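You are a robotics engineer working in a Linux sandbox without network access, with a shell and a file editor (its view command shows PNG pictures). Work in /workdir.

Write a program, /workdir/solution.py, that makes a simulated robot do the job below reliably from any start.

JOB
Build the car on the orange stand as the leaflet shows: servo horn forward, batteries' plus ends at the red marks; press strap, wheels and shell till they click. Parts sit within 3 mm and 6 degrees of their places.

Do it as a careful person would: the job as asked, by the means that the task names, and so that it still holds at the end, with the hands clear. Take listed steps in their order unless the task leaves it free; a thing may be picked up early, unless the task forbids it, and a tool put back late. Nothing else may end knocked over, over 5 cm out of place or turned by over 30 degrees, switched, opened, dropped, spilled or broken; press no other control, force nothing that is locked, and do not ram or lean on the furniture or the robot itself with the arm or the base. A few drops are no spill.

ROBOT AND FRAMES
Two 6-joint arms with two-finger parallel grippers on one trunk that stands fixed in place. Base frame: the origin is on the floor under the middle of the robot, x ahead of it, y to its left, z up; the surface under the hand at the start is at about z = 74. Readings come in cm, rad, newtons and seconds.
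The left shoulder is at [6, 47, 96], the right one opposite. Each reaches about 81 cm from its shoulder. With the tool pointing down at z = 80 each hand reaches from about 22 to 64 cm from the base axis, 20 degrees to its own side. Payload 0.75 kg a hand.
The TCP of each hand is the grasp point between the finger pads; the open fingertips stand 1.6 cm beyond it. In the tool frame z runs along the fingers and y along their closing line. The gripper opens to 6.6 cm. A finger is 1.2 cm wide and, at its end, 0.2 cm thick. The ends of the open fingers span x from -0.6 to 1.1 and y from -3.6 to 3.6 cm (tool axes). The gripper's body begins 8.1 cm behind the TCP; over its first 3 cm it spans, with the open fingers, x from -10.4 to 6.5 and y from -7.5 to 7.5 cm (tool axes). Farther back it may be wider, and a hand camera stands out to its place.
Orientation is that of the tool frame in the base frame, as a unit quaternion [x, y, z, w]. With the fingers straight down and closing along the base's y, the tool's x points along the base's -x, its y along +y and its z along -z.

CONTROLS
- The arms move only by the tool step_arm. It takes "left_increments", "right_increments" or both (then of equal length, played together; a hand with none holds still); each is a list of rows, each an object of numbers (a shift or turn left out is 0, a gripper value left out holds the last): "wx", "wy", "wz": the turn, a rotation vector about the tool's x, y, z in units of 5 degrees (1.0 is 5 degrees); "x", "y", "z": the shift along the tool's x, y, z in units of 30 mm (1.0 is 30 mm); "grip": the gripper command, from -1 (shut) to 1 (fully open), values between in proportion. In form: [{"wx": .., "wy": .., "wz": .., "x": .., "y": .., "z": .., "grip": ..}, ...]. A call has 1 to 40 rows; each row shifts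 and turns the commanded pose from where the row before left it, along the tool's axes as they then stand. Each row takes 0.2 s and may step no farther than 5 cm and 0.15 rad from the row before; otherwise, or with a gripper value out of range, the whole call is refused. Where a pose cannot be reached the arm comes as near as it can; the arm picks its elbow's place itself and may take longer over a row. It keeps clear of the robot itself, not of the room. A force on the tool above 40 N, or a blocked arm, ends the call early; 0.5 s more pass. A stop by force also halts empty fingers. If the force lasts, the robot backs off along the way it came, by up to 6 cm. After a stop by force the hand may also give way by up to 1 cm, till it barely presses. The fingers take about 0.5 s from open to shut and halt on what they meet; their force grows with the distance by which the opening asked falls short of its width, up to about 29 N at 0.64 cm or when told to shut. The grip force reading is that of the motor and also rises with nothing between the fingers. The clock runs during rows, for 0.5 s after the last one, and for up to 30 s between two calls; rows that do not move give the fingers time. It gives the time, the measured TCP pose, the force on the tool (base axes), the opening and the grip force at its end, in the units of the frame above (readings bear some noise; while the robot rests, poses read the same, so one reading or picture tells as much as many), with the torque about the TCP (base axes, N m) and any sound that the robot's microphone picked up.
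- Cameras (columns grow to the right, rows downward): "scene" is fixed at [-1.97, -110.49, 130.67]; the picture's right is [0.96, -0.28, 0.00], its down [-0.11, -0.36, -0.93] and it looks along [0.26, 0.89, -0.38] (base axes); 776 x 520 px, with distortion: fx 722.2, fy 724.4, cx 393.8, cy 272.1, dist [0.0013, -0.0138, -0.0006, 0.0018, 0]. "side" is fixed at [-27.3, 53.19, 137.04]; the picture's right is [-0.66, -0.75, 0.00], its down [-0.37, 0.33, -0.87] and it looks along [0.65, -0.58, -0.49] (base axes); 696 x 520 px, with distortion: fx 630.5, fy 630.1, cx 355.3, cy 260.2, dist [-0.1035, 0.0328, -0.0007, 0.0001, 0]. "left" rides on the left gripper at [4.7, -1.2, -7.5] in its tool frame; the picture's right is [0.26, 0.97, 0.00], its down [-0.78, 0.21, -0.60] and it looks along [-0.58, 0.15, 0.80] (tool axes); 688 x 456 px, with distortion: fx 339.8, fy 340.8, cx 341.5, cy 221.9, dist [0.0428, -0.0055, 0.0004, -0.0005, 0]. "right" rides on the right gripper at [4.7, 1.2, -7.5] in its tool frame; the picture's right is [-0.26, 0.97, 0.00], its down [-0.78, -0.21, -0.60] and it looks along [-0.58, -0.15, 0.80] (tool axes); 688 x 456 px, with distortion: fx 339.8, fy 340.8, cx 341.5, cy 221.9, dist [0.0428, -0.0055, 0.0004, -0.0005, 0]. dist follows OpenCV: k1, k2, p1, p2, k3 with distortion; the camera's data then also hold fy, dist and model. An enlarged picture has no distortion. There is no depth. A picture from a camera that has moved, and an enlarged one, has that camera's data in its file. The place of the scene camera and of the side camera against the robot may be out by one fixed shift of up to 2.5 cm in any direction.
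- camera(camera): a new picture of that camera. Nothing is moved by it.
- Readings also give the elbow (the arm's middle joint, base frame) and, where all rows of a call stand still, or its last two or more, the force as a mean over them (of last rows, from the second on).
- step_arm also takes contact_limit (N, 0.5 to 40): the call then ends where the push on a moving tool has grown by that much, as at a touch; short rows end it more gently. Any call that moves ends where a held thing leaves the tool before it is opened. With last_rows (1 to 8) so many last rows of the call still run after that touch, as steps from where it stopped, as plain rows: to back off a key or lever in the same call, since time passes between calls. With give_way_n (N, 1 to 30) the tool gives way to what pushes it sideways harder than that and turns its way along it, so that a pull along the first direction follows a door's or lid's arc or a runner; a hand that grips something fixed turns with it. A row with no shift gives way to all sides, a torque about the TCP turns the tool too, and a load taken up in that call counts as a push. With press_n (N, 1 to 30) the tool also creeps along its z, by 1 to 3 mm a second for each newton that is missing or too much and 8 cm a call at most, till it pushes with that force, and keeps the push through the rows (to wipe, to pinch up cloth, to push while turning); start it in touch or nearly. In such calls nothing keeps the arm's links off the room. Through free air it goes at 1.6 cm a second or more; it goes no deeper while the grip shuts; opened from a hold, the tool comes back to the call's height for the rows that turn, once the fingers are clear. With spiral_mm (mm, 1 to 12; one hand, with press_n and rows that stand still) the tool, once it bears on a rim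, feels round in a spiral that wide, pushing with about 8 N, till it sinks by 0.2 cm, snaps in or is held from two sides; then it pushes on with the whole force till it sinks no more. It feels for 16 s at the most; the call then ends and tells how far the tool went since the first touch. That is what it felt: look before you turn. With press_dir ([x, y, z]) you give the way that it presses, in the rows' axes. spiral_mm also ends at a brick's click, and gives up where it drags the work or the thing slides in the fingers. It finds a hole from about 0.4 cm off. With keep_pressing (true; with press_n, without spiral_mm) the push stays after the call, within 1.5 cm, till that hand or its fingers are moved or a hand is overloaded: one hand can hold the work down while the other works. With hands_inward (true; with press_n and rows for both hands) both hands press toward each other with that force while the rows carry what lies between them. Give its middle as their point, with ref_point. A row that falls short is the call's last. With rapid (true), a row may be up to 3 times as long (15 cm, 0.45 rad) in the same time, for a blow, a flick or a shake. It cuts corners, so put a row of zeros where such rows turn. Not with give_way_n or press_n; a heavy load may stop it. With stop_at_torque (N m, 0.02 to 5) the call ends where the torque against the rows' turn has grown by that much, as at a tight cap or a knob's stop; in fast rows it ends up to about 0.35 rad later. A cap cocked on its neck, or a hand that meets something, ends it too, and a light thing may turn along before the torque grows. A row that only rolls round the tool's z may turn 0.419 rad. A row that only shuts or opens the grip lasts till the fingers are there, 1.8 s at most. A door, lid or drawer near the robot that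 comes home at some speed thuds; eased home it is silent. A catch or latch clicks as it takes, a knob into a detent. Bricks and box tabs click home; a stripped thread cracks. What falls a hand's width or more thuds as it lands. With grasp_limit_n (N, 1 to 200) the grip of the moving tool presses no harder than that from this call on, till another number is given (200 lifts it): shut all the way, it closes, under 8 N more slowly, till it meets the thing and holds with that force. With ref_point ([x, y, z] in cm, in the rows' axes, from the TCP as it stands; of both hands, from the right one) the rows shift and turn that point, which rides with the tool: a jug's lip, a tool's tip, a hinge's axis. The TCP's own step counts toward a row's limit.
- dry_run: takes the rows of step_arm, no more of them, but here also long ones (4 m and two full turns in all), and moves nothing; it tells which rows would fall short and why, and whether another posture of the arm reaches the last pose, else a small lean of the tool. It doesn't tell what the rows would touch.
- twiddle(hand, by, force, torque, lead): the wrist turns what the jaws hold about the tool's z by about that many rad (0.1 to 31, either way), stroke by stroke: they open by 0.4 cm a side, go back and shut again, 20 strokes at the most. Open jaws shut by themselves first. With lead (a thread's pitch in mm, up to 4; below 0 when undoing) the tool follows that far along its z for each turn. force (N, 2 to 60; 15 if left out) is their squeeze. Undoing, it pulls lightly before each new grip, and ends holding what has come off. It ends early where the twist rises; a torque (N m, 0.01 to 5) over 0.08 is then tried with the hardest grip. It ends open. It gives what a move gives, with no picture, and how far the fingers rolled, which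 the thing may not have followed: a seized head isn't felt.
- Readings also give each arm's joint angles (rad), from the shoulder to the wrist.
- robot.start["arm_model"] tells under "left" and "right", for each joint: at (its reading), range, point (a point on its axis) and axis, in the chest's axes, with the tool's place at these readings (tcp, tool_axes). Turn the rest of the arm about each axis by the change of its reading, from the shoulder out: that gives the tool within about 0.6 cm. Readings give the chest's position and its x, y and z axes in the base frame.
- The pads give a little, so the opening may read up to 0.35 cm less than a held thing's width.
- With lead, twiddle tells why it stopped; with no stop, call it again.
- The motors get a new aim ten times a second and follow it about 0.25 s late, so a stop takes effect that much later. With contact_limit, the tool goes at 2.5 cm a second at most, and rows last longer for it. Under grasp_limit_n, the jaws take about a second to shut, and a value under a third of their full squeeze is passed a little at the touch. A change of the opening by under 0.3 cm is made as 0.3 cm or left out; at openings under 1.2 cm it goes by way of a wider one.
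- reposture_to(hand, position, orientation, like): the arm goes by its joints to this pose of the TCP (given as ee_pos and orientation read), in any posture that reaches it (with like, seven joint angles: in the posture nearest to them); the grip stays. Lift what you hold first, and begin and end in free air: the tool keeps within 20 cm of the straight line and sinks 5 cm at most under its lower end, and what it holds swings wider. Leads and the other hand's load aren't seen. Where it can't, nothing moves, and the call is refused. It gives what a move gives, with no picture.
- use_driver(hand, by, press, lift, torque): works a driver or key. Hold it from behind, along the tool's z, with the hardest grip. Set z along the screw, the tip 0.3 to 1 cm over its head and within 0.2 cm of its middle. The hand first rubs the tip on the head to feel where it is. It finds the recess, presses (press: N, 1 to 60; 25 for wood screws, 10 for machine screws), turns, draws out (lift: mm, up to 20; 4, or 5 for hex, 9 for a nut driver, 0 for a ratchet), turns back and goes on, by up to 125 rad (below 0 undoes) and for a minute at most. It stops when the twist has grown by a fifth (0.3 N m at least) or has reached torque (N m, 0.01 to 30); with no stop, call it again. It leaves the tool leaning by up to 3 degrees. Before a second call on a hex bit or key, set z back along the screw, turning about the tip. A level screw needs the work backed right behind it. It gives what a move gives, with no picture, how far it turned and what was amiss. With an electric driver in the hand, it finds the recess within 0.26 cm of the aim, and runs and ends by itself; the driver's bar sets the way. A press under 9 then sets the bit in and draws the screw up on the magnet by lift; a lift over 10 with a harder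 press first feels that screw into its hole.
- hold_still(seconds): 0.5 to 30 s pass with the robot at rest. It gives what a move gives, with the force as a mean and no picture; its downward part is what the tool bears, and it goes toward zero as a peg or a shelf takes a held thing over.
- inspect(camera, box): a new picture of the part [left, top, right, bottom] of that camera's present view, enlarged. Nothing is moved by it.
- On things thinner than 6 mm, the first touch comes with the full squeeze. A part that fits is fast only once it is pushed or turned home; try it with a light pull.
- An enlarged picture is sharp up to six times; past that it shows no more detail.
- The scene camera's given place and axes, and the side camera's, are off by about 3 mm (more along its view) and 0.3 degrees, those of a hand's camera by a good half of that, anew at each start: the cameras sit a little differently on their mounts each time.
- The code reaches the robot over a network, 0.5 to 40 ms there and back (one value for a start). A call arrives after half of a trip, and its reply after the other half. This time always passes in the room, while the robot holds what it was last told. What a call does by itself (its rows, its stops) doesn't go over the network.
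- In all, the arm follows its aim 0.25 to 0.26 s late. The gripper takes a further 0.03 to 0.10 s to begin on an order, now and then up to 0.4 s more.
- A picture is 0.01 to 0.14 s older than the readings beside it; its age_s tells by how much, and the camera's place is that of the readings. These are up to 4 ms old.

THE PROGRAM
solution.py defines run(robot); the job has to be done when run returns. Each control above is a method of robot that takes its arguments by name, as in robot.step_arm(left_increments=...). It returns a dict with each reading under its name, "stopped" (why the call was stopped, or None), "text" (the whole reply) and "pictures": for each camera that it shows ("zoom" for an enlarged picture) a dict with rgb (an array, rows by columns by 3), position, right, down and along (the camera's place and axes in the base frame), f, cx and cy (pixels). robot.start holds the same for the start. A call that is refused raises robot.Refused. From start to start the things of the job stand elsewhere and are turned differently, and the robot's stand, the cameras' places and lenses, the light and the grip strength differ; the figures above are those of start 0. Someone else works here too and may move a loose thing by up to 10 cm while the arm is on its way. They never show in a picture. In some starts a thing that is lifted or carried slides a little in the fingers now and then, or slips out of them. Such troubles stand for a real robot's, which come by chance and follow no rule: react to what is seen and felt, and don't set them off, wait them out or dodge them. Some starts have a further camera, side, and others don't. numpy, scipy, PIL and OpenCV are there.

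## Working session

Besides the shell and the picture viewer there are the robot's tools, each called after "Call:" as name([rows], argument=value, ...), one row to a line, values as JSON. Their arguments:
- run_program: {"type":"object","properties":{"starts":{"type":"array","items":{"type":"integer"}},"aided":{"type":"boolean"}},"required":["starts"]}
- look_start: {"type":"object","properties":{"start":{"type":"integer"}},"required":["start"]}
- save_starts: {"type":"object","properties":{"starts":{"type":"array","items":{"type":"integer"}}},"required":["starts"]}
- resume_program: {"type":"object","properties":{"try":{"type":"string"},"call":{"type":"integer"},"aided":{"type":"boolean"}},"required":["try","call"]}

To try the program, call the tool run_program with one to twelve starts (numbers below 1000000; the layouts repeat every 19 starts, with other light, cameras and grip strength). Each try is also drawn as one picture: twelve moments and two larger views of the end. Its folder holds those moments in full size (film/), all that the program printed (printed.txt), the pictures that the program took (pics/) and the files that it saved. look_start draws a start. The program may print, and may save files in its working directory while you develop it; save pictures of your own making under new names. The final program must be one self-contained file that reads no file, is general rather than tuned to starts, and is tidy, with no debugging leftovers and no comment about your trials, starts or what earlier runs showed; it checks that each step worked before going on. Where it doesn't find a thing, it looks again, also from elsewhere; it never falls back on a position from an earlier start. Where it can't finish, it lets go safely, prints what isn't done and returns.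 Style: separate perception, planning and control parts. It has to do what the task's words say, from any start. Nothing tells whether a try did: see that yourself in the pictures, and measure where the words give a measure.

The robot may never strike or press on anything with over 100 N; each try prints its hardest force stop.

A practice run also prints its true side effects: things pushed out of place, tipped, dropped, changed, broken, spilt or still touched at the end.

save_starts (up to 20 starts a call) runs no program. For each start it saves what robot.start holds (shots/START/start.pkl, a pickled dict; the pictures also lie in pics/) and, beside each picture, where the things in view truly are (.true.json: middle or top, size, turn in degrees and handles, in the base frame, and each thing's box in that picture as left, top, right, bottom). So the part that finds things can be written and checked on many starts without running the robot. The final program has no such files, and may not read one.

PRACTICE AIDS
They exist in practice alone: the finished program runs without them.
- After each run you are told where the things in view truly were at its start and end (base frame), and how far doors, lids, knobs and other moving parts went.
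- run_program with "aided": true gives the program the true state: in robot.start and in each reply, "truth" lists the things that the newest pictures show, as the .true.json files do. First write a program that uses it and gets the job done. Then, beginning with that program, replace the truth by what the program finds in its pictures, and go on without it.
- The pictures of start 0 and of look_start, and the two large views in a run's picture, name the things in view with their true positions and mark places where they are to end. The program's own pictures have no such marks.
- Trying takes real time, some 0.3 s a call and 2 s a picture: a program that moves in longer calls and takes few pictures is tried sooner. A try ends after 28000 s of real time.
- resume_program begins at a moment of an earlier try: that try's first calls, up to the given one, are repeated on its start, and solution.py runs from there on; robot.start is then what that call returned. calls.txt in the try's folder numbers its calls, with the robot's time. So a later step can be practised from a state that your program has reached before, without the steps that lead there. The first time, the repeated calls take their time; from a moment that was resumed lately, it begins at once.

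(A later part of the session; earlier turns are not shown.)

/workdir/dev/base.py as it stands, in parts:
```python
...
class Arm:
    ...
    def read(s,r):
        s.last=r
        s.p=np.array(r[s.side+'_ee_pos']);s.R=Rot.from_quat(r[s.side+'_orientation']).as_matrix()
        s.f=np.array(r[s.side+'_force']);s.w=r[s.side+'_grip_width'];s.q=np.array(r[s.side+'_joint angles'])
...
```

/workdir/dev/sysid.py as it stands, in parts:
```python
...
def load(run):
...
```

Call:
run_program(starts=[3], aided=true)

```text
start 3: the program ran to its end; ended at 983 s after 230 calls; force stops 0; side effects: none; picture: runs/008_start3/film.png
truly, at the start (base frame, cm): club motor middle [42.9, 0.6, 74.8], turned -5.0 degrees; steering servo middle [33.8, 1.3, 74.9], turned -98.0 degrees; race battery middle [43.5, -24.6, 74.9], turned 90.0 degrees; race battery middle [43.5, -28.8, 74.9], turned 90.0 degrees; race battery middle [43.5, -33.0, 74.9], turned 90.0 degrees; race battery middle [43.5, -37.2, 74.9], turned 90.0 degrees; motor strap middle [28.1, 18.6, 74.6], turned 37.0 degrees; race wheel middle [29.5, -24.7, 75.6], turned 0.0 degrees; race wheel middle [29.5, -29.3, 75.6], turned 0.0 degrees; race wheel middle [29.5, 9.3, 75.6], turned 180.0 degrees; race wheel middle [29.5, 4.7, 75.6], turned 180.0 degrees; blue body shell middle [47.8, 21.5, 75.9], turned -73.0 degrees; model car leaflet middle [55.8, -8.1, 88.3], turned -87.0 degrees
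truly, at the end (base frame, cm): club motor middle [42.9, 0.6, 74.8], turned -5.0 degrees; steering servo middle [33.8, 1.3, 74.9], turned -98.0 degrees; race battery middle [43.5, -24.6, 74.9], turned 90.0 degrees; race battery middle [43.5, -28.8, 74.9], turned 90.0 degrees; race battery middle [43.5, -33.0, 74.9], turned 90.0 degrees; race battery middle [43.5, -37.2, 74.9], turned 90.0 degrees; motor strap middle [28.1, 18.6, 74.6], turned 37.0 degrees; race wheel middle [29.5, -24.7, 75.6], turned 0.0 degrees; race wheel middle [29.5, -29.3, 75.6], turned 0.0 degrees; race wheel middle [29.5, 9.3, 75.6], turned 180.0 degrees; race wheel middle [29.5, 4.7, 75.6], turned 180.0 degrees; blue body shell middle [47.8, 21.5, 75.9], turned -73.0 degrees; model car leaflet middle [55.8, -8.1, 88.3], turned -87.0 degrees; white paint pot middle [53.8, -57.8, 76.2], turned -87.0 degrees; blue paint pot middle [59.2, -60.0, 76.2], turned -115.0 degrees; green paint pot middle [53.0, -63.0, 76.2], turned -85.0 degrees
step 0.02 mm x1 dF [0.2 0.3 0.2] dP mm [0.06, 0.15, 0.14] [ 1.4  0.5  0.3  0.1 -0.3 -0.5 -0.5 -0.8 -0.8 -0.9 -1.2 -1.1]
step 0.02 mm x16 dF [0.1 0.1 0.1] dP mm [0.06, 0.07, 0.15] [-1.3 -1.4 -1.2 -1.1 -0.9 -0.8 -0.7 -0.6 -0.5 -0.3 -0.4 -0.3]
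step 0.05 mm x1 dF [1.2 0.8 0.6] dP mm [0.03, 0.08, 0.07] [ 2.9  2.5  1.8  2.   0.1 -0.8 -0.6 -0.9 -0.5  0.6 -0.6 -0.3]
step 0.05 mm x16 dF [3.6 3.2 1.8] dP mm [0.2, 0.21, 0.25] [ 2.  -0.6  4.  -1.3 -0.3 -4.5 -0.5  0.5  3.1 -0.4 -1.2 -2.4]
step 0.10 mm x1 dF [2.2 1.7 0.7] dP mm [0.07, 0.06, 0.07] [-0.4 -0.6  0.2  3.2 -0.2  0.8  0.1 -0.7 -0.8 -0.4  2.3  2.2]
step 0.10 mm x16 dF [2.1 1.7 1.5] dP mm [0.11, 0.09, 0.1] [-0.2 -0.4  2.7 -0.3 -0.1  2.3  1.1 -0.3  1.   0.1 -0.1  1.3]
step 0.20 mm x1 dF [1.9 1.9 1. ] dP mm [0.07, 0.06, 0.06] [-0.8 -0.8 -0.2  1.2 -1.2 -3.5 -0.1  2.5  2.6 -0.2 -1.  -0.6]
step 0.20 mm x16 dF [3.4 3.4 1.2] dP mm [0.16, 0.17, 0.14] [-3.5  2.5  2.9 -0.3  4.2 -0.6 -1.   2.7  2.1  0.5  1.2 -3. ]
step 0.50 mm x1 dF [2.1 1.5 1.1] dP mm [0.08, 0.04, 0.03] [-2.7  0.4 -1.6 -1.1 -0.6  1.1 -0.6  0.7 -0.7 -1.1 -0.8 -0. ]
step 0.50 mm x16 dF [2.4 1.7 1.3] dP mm [0.12, 0.08, 0.13] [ 2.5 -0.4  1.8 -0.6 -0.7 -0.4  1.2 -0.3  0.  -0.5 -1.9  0.5]
step 1.00 mm x1 dF [2.3 1.8 1.4] dP mm [0.09, 0.08, 0.08] [-0.8  3.   2.4  1.9 -0.6 -1.6  0.9  0.2  1.4  0.1 -1.5 -0.3]
step 1.00 mm x16 dF [1.7 2.  1.7] dP mm [0.12, 0.09, 0.12] [-0.4 -0.2 -0.2  2.2 -0.3  2.4  3.7  2.4  2.7 -0.2  3.1  1.9]
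ramp 0.02 mm x18 dF [0.4 0.2 0.2] dP mm [0.08, 0.07, 0.09] [ 1.1  0.3  0.1 -0.1 -0.1 -0.1 -0.1 -0.1 -0.1 -0.1 -0.1 -0.1]
ramp 0.05 mm x18 dF [1.6 1.4 1.4] dP mm [0.22, 0.16, 0.17] [4.  3.3 0.3 0.6 3.2 2.2 1.  2.5 2.7 1.7 2.5 2.7]
ramp 0.10 mm x18 dF [2.  1.4 1.1] dP mm [0.18, 0.15, 0.15] [ 2.5  2.4  1.2  3.3  2.4  3.1  2.5 -0.5  1.4  1.5  2.3  1.9]
roll 0.01 deg x1 dF [1.5 1.4 1.1] dP mm [0.1, 0.15, 0.08] [ 2.1  2.5  2.1  3.1  3.3  3.2  1.1  1.   0.5 -2.8 -1.7  0.3]
roll 0.03 deg x1 dF [1.1 1.  1.2] dP mm [0.06, 0.06, 0.06] [-0.1  0.9 -1.3 -1.9 -0.1 -0.2 -0.   0.1  0.5  0.2 -1.2 -1.7]
roll 0.10 deg x1 dF [3.  2.4 0.8] dP mm [0.09, 0.06, 0.07] [-1.3  3.6  3.2 -0.1  0.1 -2.5 -0.2  2.4 -0.8 -1.   0.   0.3]
grip dF [2.  1.4 0.7] dP mm [0.33, 0.36, 0.12] [ 1.1  0.8 -0.6 -0.7 -0.2 -0.8  1.6 -0.2 -0.7  1.1  1.6 -1.3]
```

```bash
cd /workdir && cat runs/008_start3/printed.txt
```

```text
step 0.02 mm x1 dF [0.2 0.3 0.2] dP mm [0.06, 0.15, 0.14] [ 1.4  0.5  0.3  0.1 -0.3 -0.5 -0.5 -0.8 -0.8 -0.9 -1.2 -1.1]
step 0.02 mm x16 dF [0.1 0.1 0.1] dP mm [0.06, 0.07, 0.15] [-1.3 -1.4 -1.2 -1.1 -0.9 -0.8 -0.7 -0.6 -0.5 -0.3 -0.4 -0.3]
step 0.05 mm x1 dF [1.2 0.8 0.6] dP mm [0.03, 0.08, 0.07] [ 2.9  2.5  1.8  2.   0.1 -0.8 -0.6 -0.9 -0.5  0.6 -0.6 -0.3]
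step 0.05 mm x16 dF [3.6 3.2 1.8] dP mm [0.2, 0.21, 0.25] [ 2.  -0.6  4.  -1.3 -0.3 -4.5 -0.5  0.5  3.1 -0.4 -1.2 -2.4]
step 0.10 mm x1 dF [2.2 1.7 0.7] dP mm [0.07, 0.06, 0.07] [-0.4 -0.6  0.2  3.2 -0.2  0.8  0.1 -0.7 -0.8 -0.4  2.3  2.2]
step 0.10 mm x16 dF [2.1 1.7 1.5] dP mm [0.11, 0.09, 0.1] [-0.2 -0.4  2.7 -0.3 -0.1  2.3  1.1 -0.3  1.   0.1 -0.1  1.3]
step 0.20 mm x1 dF [1.9 1.9 1. ] dP mm [0.07, 0.06, 0.06] [-0.8 -0.8 -0.2  1.2 -1.2 -3.5 -0.1  2.5  2.6 -0.2 -1.  -0.6]
step 0.20 mm x16 dF [3.4 3.4 1.2] dP mm [0.16, 0.17, 0.14] [-3.5  2.5  2.9 -0.3  4.2 -0.6 -1.   2.7  2.1  0.5  1.2 -3. ]
step 0.50 mm x1 dF [2.1 1.5 1.1] dP mm [0.08, 0.04, 0.03] [-2.7  0.4 -1.6 -1.1 -0.6  1.1 -0.6  0.7 -0.7 -1.1 -0.8 -0. ]
step 0.50 mm x16 dF [2.4 1.7 1.3] dP mm [0.12, 0.08, 0.13] [ 2.5 -0.4  1.8 -0.6 -0.7 -0.4  1.2 -0.3  0.  -0.5 -1.9  0.5]
step 1.00 mm x1 dF [2.3 1.8 1.4] dP mm [0.09, 0.08, 0.08] [-0.8  3.   2.4  1.9 -0.6 -1.6  0.9  0.2  1.4  0.1 -1.5 -0.3]
step 1.00 mm x16 dF [1.7 2.  1.7] dP mm [0.12, 0.09, 0.12] [-0.4 -0.2 -0.2  2.2 -0.3  2.4  3.7  2.4  2.7 -0.2  3.1  1.9]
ramp 0.02 mm x18 dF [0.4 0.2 0.2] dP mm [0.08, 0.07, 0.09] [ 1.1  0.3  0.1 -0.1 -0.1 -0.1 -0.1 -0.1 -0.1 -0.1 -0.1 -0.1]
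ramp 0.05 mm x18 dF [1.6 1.4 1.4] dP mm [0.22, 0.16, 0.17] [4.  3.3 0.3 0.6 3.2 2.2 1.  2.5 2.7 1.7 2.5 2.7]
ramp 0.10 mm x18 dF [2.  1.4 1.1] dP mm [0.18, 0.15, 0.15] [ 2.5  2.4  1.2  3.3  2.4  3.1  2.5 -0.5  1.4  1.5  2.3  1.9]
roll 0.01 deg x1 dF [1.5 1.4 1.1] dP mm [0.1, 0.15, 0.08] [ 2.1  2.5  2.1  3.1  3.3  3.2  1.1  1.   0.5 -2.8 -1.7  0.3]
roll 0.03 deg x1 dF [1.1 1.  1.2] dP mm [0.06, 0.06, 0.06] [-0.1  0.9 -1.3 -1.9 -0.1 -0.2 -0.   0.1  0.5  0.2 -1.2 -1.7]
roll 0.10 deg x1 dF [3.  2.4 0.8] dP mm [0.09, 0.06, 0.07] [-1.3  3.6  3.2 -0.1  0.1 -2.5 -0.2  2.4 -0.8 -1.   0.   0.3]
grip dF [2.  1.4 0.7] dP mm [0.33, 0.36, 0.12] [ 1.1  0.8 -0.6 -0.7 -0.2 -0.8  1.6 -0.2 -0.7  1.1  1.6 -1.3]
```

```bash
cd /workdir && mkdir -p src && cat > src/00_head.py <<'E'
"""Builds the model car on its stand with two soft-jointed arms.

Lengths are in cm and angles in rad. A pose is a 4 x 4 matrix. The world frame is that of the
cutting mat's grid, which lies close to the robot's base frame.
"""
import itertools
import math

import cv2
import numpy as np
from scipy.spatial import ConvexHull
from scipy.spatial.transform import Rotation

# ======================================================================================
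# Geometry
# ======================================================================================

X, Y, Z = np.eye(3)
DEG = math.pi / 180


def turn(vector):
    """Rotation matrix of a rotation vector."""
    return cv2.Rodrigues(np.asarray(vector, float))[0]


def turn_vector(matrix):
    return Rotation.from_matrix(matrix).as_rotvec()


def pose(position=(0, 0, 0), rotation=None):
    result = np.eye(4)
    result[:3, 3] = position
    if rotation is not None:
        result[:3, :3] = rotation
    return result


def flat_pose(x, y, z, yaw=0.0):
    return pose((x, y, z), turn(yaw * Z))


def inverse(frame):
    return pose(-frame[:3, :3].T @ frame[:3, 3], frame[:3, :3].T)


def carry(frame, points):
    return np.asarray(points, float) @ frame[:3, :3].T + frame[:3, 3]


def shifted(frame, shift):
    return pose(shift) @ frame


def nudged(frame, step):
    """The frame after a shift (step[:3]) and a turn about its own origin (step[3:])."""
    return pose(frame[:3, 3] + step[:3], turn(step[3:]) @ frame[:3, :3])


def difference(frame, origin):
    """The step that nudges `origin` into `frame`."""
    return np.r_[frame[:3, 3] - origin[:3, 3], turn_vector(frame[:3, :3] @ origin[:3, :3].T)]


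def yaw_of(frame):
    return math.atan2(frame[1, 0], frame[0, 0])


def wrap(value, period=2 * math.pi):
    return (value + period / 2) % period - period / 2


def unit(vectors):
    vectors = np.asarray(vectors, float)
    return vectors / np.maximum(np.linalg.norm(vectors, axis=-1, keepdims=True), 1e-12)


def tukey(residuals, reach):
    return np.clip(1 - (residuals / reach) ** 2, 0, 1) ** 2


E
cat > src/20_camera.py <<'E'
# ======================================================================================
# Perception: pictures and the mat's grid
# ======================================================================================

class View:
    """A picture with its lens; `frame` is the camera's pose (x right, y down, z ahead)."""

    def __init__(self, picture, frame=None):
        self.rgb = picture["rgb"]
        self.height, self.width = self.rgb.shape[:2]
        self.f = picture["f"]
        self.lens = np.array([[self.f, 0, picture["cx"]],
                              [0, picture.get("fy", self.f), picture["cy"]], [0, 0, 1]])
        self.distortion = np.array(picture.get("dist", np.zeros(5)), float)
        axes = np.array([picture["right"], picture["down"], picture["along"]]).T
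        self.stated = pose(picture["position"], Rotation.from_matrix(axes).as_matrix())
        self.frame = self.stated if frame is None else frame

    def rays(self, pixels):
        """Directions in the camera's frame, with z = 1."""
        pixels = np.asarray(pixels, float).reshape(-1, 1, 2)
        flat = cv2.undistortPoints(pixels, self.lens, self.distortion).reshape(-1, 2)
        return np.c_[flat, np.ones(len(flat))]

    def pixels(self, local):
        """Where points of the camera's frame show in the picture."""
        depth = np.maximum(local[..., 2], 0.05)
        x, y = np.clip(local[..., 0] / depth, -4, 4), np.clip(local[..., 1] / depth, -4, 4)
        k1, k2, p1, p2, _ = self.distortion
        r2 = np.minimum(x * x + y * y, 2.0)
        radial = 1 + k1 * r2 + k2 * r2 * r2
        u = x * radial + 2 * p1 * x * y + p2 * (r2 + 2 * x * x)
        v = y * radial + p1 * (r2 + 2 * y * y) + 2 * p2 * x * y
        return np.stack([u * self.lens[0, 0] + self.lens[0, 2], v * self.lens[1, 1] + self.lens[1, 2]], -1)

    def project(self, points):
        return self.pixels(carry(inverse(self.frame), points))

    def on_plane(self, pixels, height):
        """World points at the given height that show at these pixels."""
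        directions = self.rays(pixels) @ self.frame[:3, :3].T
        origin = self.frame[:3, 3]
        return origin + directions * ((height - origin[2]) / np.minimum(directions[:, 2:], -1e-3))

    def inside(self, pixels, border=0):
        u, v = pixels[..., 0], pixels[..., 1]
        return (u >= border) & (v >= border) & (u <= self.width - 1 - border) & (v <= self.height - 1 - border)


def line_points(view):
    """Sub-pixel points on the mat's pale lines, and the lines' directions there."""
    image = view.rgb.astype(np.float32)
    red, green, blue = cv2.split(cv2.GaussianBlur(image, (0, 0), 2.0))
    on_mat = (blue > 1.04 * red) & (green > 1.03 * red) & (blue < 2.2 * red) & (green > 45)
    on_mat = cv2.erode(on_mat.astype(np.uint8), np.ones((3, 3), np.uint8)) > 0
    grey = cv2.GaussianBlur(0.6 * image[..., 0] + 0.4 * image[..., 1], (0, 0), 1.3)
    gy, gx = np.gradient(grey)
    gxy, gxx = np.gradient(gx)
    gyy = np.gradient(gy, axis=0)
    mean, spread = (gxx + gyy) / 2, np.hypot((gxx - gyy) / 2, gxy)
    across, along = mean - spread, mean + spread
    ridge = on_mat & (-across > 0.004 * grey) & (np.abs(along) < -0.4 * across)
    ridge[:4] = ridge[-4:] = ridge[:, :4] = ridge[:, -4:] = False
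    rows, columns = np.nonzero(ridge)
    angle = 0.5 * np.arctan2(-2 * gxy[ridge], gyy[ridge] - gxx[ridge])
    normal = np.c_[np.cos(angle), np.sin(angle)]
    offset = normal * (-(gx[ridge] * normal[:, 0] + gy[ridge] * normal[:, 1]) / across[ridge])[:, None]
    centred = (np.abs(offset) <= 0.55).all(1)
    points, normal = (np.c_[columns, rows] + offset)[centred], normal[centred]
    flanks = [sample(grey, points + side * 5 * normal) for side in (-1, 1)]
    even = np.abs(flanks[0] - flanks[1]) < 0.1 * flanks[0]
    return points[even], np.c_[-normal[:, 1], normal[:, 0]][even]


def sample(image, pixels):
    """Bilinear values of an image at an array of pixels of any shape."""
    flat = np.asarray(pixels, np.float32).reshape(-1, 2)
    if not len(flat):
        return np.zeros(np.shape(pixels)[:-1] + image.shape[2:], np.float32)
    padded = np.resize(flat, (-(-len(flat) // 256), 256, 2))
    values = cv2.remap(image, padded, None, cv2.INTER_LINEAR, borderMode=cv2.BORDER_REPLICATE)
    return values.reshape(-1, *image.shape[2:])[:len(flat)].reshape(np.shape(pixels)[:-1] + image.shape[2:])


def line_pieces(view, points, rays):
    """Straight runs of line points: the normal of each one's plane through the camera, and its size."""
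    marks = np.zeros((view.height, view.width), np.uint8)
    cells = np.round(points).astype(int)
    marks[cells[:, 1], cells[:, 0]] = 1
    labels = cv2.connectedComponents(marks)[1][cells[:, 1], cells[:, 0]]
    normals, sizes = [], []
    for label in np.nonzero(np.bincount(labels) >= 8)[0]:
        members = unit(rays[labels == label])
        values, vectors = np.linalg.eigh(members.T @ members)
        if math.sqrt(max(values[0], 0) / len(members)) * view.f < 0.5:
            normals.append(vectors[:, 0])
            sizes.append(len(members))
    return np.reshape(normals, (-1, 3)), np.array(sizes, float)


def square_to_grid(normals, sizes, rotation):
    """Turns the camera until the straight runs lie along the world's x and y."""
    for reach in (0.16, 0.12, 0.08, 0.05, 0.03, 0.02, 0.02):
        world = normals @ rotation.T
        axes = np.eye(3)[(np.abs(world[:, 1]) < np.abs(world[:, 0])).astype(int)]
        residuals, jacobian = (world * axes).sum(1), np.cross(world, axes)
        weights = tukey(residuals, reach) * np.minimum(sizes, 40) ** 2
        step = np.linalg.solve(jacobian.T @ (jacobian * weights[:, None]) + 5 * np.eye(3),
                               jacobian.T @ (weights * residuals))
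        rotation = turn(-step) @ rotation
    return rotation


def snap_to_grid(view, rays, planes, frame):
    """The camera pose nearest to `frame` that puts the line points on the grid, with its quality."""
    rotation, position = frame[:3, :3], frame[:3, 3].copy()
    world = planes @ rotation.T
    axis = (np.abs(world[:, 0]) < np.abs(world[:, 1])).astype(int)
    directions = unit(rays) @ rotation.T
    usable = (np.abs(world[:, :2]).min(1) < 0.1) & (directions[:, 2] < -0.25)
    if min(np.count_nonzero(usable & (axis == a)) for a in (0, 1)) < 25:
        return frame, 0, np.inf
    rays, axis, directions = rays[usable], axis[usable], directions[usable]
    index = np.arange(len(rays))
    heights = (position[2] - TABLE_Z) + np.arange(-1.5, 1.5, 0.03)
    slopes = directions[index, axis] / -directions[:, 2]
    phases = np.exp(2j * np.pi * heights[:, None] * slopes / GRID) * directions[:, 2] ** 2
    sums = np.array([phases[:, axis == a].sum(1) for a in (0, 1)])
    best = np.abs(sums).sum(0).argmax()
    position[2] = TABLE_Z + heights[best]
    position[:2] += wrap(-np.angle(sums[:, best]) * GRID / (2 * np.pi) - position[:2], GRID)
    frame = pose(position, rotation)
    for reach in (9, 6, 4, 2.5, 1.5, 1, 1):
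        directions = rays @ frame[:3, :3].T
        depth = (frame[2, 3] - TABLE_Z) / np.maximum(-directions[:, 2], 1e-3)
        spans = directions * depth[:, None]
        gradient = np.eye(3)[axis]
        gradient[:, 2] = directions[index, axis] / np.maximum(-directions[:, 2], 1e-3)
        scale = view.f / depth / np.linalg.norm((gradient @ frame[:3, :3])[:, :2], axis=1)
        residuals = wrap((frame[:3, 3] + spans)[index, axis], GRID) * scale
        jacobian = np.c_[gradient, np.cross(spans, gradient)] * scale[:, None]
        weights = tukey(residuals, np.minimum(reach, 0.3 * GRID * scale)) * (GRID * scale > 6)
        information = jacobian.T @ (jacobian * weights[:, None]) + 1e-3 * np.eye(6)
        frame = nudged(frame, -np.linalg.solve(information, jacobian.T @ (weights * residuals)))
    doubt = 1.5 * math.sqrt(np.trace(np.linalg.inv(information)[:3, :3]))
    return frame, int(np.count_nonzero(weights > 0.4)), doubt


def camera_from_grid(view, guess):
    """The camera's true pose as the grid shows it, or None where too little of it is seen."""
    points, tangents = line_points(view)
    if len(points) < 120:
        return None
    rays = view.rays(points)
    planes = unit(np.cross(rays, view.rays(points + tangents)))
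    normals, sizes = line_pieces(view, points, rays)
    starts = [guess]
    if len(sizes) > 5:
        starts.append(pose(guess[:3, 3], square_to_grid(normals, sizes, guess[:3, :3])))
    frame, count, doubt = max((snap_to_grid(view, rays, planes, start) for start in starts), key=lambda r: r[1])
    view.grid_quality = count, len(points), doubt
    return frame if count > max(120, 0.5 * len(points)) and doubt < 0.06 else None


E
cat > src/10_const.py <<'E'
TABLE_Z = 74.0
GRID = 2.0
E
cat > dev/ld.py <<'E'
import glob,pickle,sys
_src=''.join(open(f).read() for f in sorted(glob.glob('/workdir/src/*.py')))
open('/tmp/sol_cur.py','w').write(_src)
exec(compile(_src,'/tmp/sol_cur.py','exec'))
np.set_printoptions(suppress=True,linewidth=220,precision=2)
E
cat > dev/t1.py <<'E'
from ld import *
import time
out={}
for s in pickle.load(open('/workdir/runs/005_start3/shots.pkl','rb')):
    v=View(s['pic']);t=time.time()
    g=shifted(v.stated,[0.6,1.0 if s['side']=='right' else 1.2,0])
    f=camera_from_grid(v,g)
    print('%-10s'%s['tag'],getattr(v,'grid_quality',None),None if f is None else (difference(f,v.stated)*[1,1,1,57.3,57.3,57.3]),'%.2f'%(time.time()-t))
    s['frame']=f;out[s['tag']]=s
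pickle.dump(out,open('/workdir/dev/survey3.pkl','wb'))
E
cd dev && python3 t1.py
```

```text
top        (5413, 6169, 0.01814131608789282) [ 0.47  1.11  0.13 -1.76 -1.81  1.33] 0.11
front      (3751, 5863, 0.021885047207928443) [ 0.36  1.09 -0.25 -1.83 -1.27  1.4 ] 0.06
front2     (2960, 5547, 0.022309269995721064) [ 0.42  1.17 -0.17 -1.43 -1.47  1.63] 0.05
rside      (2737, 4252, 0.020983484768486105) [ 0.25  0.82 -0.11 -2.02 -0.74  1.73] 0.04
rside2     (1342, 2917, 0.03279465209780277) None 0.03
back       (4996, 6181, 0.02053131992499438) [ 0.53  3.02  0.05 -2.05 -1.39  1.01] 0.07
bat_top    (4992, 6156, 0.011700132974799948) [ 0.61  1.2   0.08 -1.7  -0.6   1.86] 0.07
bat_side   (3437, 4685, 0.011826055387132273) [ 0.1   1.27 -0.11 -1.07  0.    2.34] 0.05
wh_top     (4083, 4764, 0.02139217440796063) [ 0.68  1.06  0.09 -1.49 -1.26  1.99] 0.05
wh_side    (2856, 4015, 0.01352792387915451) [ 0.14  1.08 -0.09 -0.8   0.18  2.39] 0.04
wh_front   (1671, 2848, 0.0371218406799346) [ 0.59  1.07 -0.16 -1.19 -1.12  2.06] 0.03
wh_in      (4968, 6647, 0.011634183303547409) [ 0.55  1.1  -0.29 -1.68 -0.77  1.86] 0.06
lside      (2382, 3471, 0.023084411081793932) [ 0.51  1.28 -0.04 -1.75  2.74  3.7 ] 0.03
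lside2     (1220, 2281, 0.03658188573132382) [ 0.71  1.33  0.13 -1.3   2.87  4.13] 0.02
motor_top  (5672, 7005, 0.012613846326905752) [ 1.16  1.79 -0.07 -1.81  2.    4.16] 0.08
motor_a    (3432, 4183, 0.01222651893514812) [ 0.72  1.21 -0.19 -2.29  1.51  3.87] 0.04
motor_b    (2778, 3606, 0.01534358704883573) [ 0.45  1.3   0.07 -1.61  2.11  4.3 ] 0.03
servo_top  (6627, 7427, 0.011806493239827433) [ 1.2   1.76 -0.12 -1.44  1.96  4.4 ] 0.07
servo_a    (3395, 4284, 0.009324244149096383) [ 0.77  1.17 -0.2  -1.87  1.61  4.08] 0.04
servo_b    (3544, 4552, 0.011848802749311452) [ 0.45  1.26 -0.06 -1.34  2.04  4.64] 0.04
strap_top  (5059, 5258, 0.013619316238773462) [ 1.18  1.78 -0.1  -1.23  1.43  4.98] 0.05
strap_a    (1437, 1964, 0.04292934086673065) [ 0.68  1.18 -0.2  -1.62  1.15  4.59] 0.02
strap_b    (3734, 4806, 0.011957143061489229) [ 0.4   1.22 -0.08 -0.99  1.54  4.99] 0.04
strap_c    (4558, 6129, 0.012600681882526141) [ 0.63  1.31 -0.12 -1.31  1.85  4.63] 0.05
shell_top  (9530, 9913, 0.01123612434701549) [ 1.06  1.75  0.07 -2.26  1.34  4.3 ] 0.13
shell_a    (3522, 4788, 0.015325556987159128) [ 0.58  1.14 -0.13 -2.65  0.9   4.33] 0.04
shell_b    (3072, 4192, 0.016596272631469355) [ 0.39  1.2  -0.02 -2.09  1.36  4.32] 0.04
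shell_c    (3661, 4653, 0.011599822810421094) [ 0.59  1.34 -0.01 -1.97  1.59  4.54] 0.05
```

```bash
cd /workdir && python3 - <<'E'
import re
s=open('src/20_camera.py').read()
s=s.replace("""    view.grid_quality = count, len(points), doubt
    return frame if count > max(120, 0.5 * len(points)) and doubt < 0.06 else None
""","""    view.grid_quality = count, len(points), doubt
    if count < max(150, 0.3 * len(points)) or doubt > 0.06:
        return None
    frame[:2, 3] = guess[:2, 3] + wrap(frame[:2, 3] - guess[:2, 3], GRID)
    return frame
""")
open('src/20_camera.py','w').write(s)
E
cd dev && python3 t1.py | grep -c None; cat > ortho.py <<'E'
from ld import *
def ortho(views,o,ex,ey,r0,r1,ppc=100,step=0.5,lab=1.0,gain=1.0):
    """image: columns along ex over r0, rows along ey (upwards) over r1"""
    a=np.arange(r0[0],r0[1],1/ppc);b=np.arange(r1[1],r1[0],-1/ppc)
    P=np.array(o)+a[None,:,None]*np.array(ex)+b[:,None,None]*np.array(ey)
    im=np.zeros(P.shape,np.uint8)
    for v in views:
        uv=v.project(P).astype(np.float32);m=v.inside(uv)
        im[m]=cv2.remap(v.rgb,uv,None,cv2.INTER_CUBIC)[m]
    im=(255*(im/255.)**(1/gain)).astype(np.uint8)[:,:,::-1].copy()
    ov=im.copy()
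    for x in np.arange(np.ceil(r0[0]/step)*step,r0[1],step):
        u=int(round((x-r0[0])*ppc));cv2.line(ov,(u,0),(u,im.shape[0]),(0,255,0) if abs(x-round(x))<1e-6 else (0,160,160),1)
    for y in np.arange(np.ceil(r1[0]/step)*step,r1[1],step):
        u=int(round((r1[1]-y)*ppc));cv2.line(ov,(0,u),(im.shape[1],u),(0,255,0) if abs(y-round(y))<1e-6 else (0,160,160),1)
    im=cv2.addWeighted(im,0.72,ov,0.28,0)
    for x in np.arange(np.ceil(r0[0]/lab)*lab,r0[1],lab): cv2.putText(im,'%g'%x,(int((x-r0[0])*ppc)+2,12),0,0.45,(0,255,255),1)
    for y in np.arange(np.ceil(r1[0]/lab)*lab,r1[1],lab): cv2.putText(im,'%g'%y,(2,int((r1[1]-y)*ppc)-2),0,0.45,(0,255,255),1)
    return im
S=pickle.load(open('/workdir/dev/survey3.pkl','rb'))
def vs(tag,S=S): return [View(p,S[tag]['frame']) for p in [S[tag]['pic']]+S[tag]['zs']]
E
python3 - <<'E'
from ortho import *
a=ortho(vs('top'),[39,-9,78.6],X,Y,(-8,8),(-4.5,4.5),110,gain=1.2)
b=ortho(vs('rside2'),[39,-9-2.5,0],X,Z,(-8,8),(76.5,81),110,gain=1.6)
cv2.imwrite('s.png',np.vstack([a,b]))
print(S['top']['frame'][:3,3],S['rside2']['frame'][:3,3])
E
```

```text
0
[ 38.69 -10.79  97.97] [ 36.43 -27.1   84.86]
```

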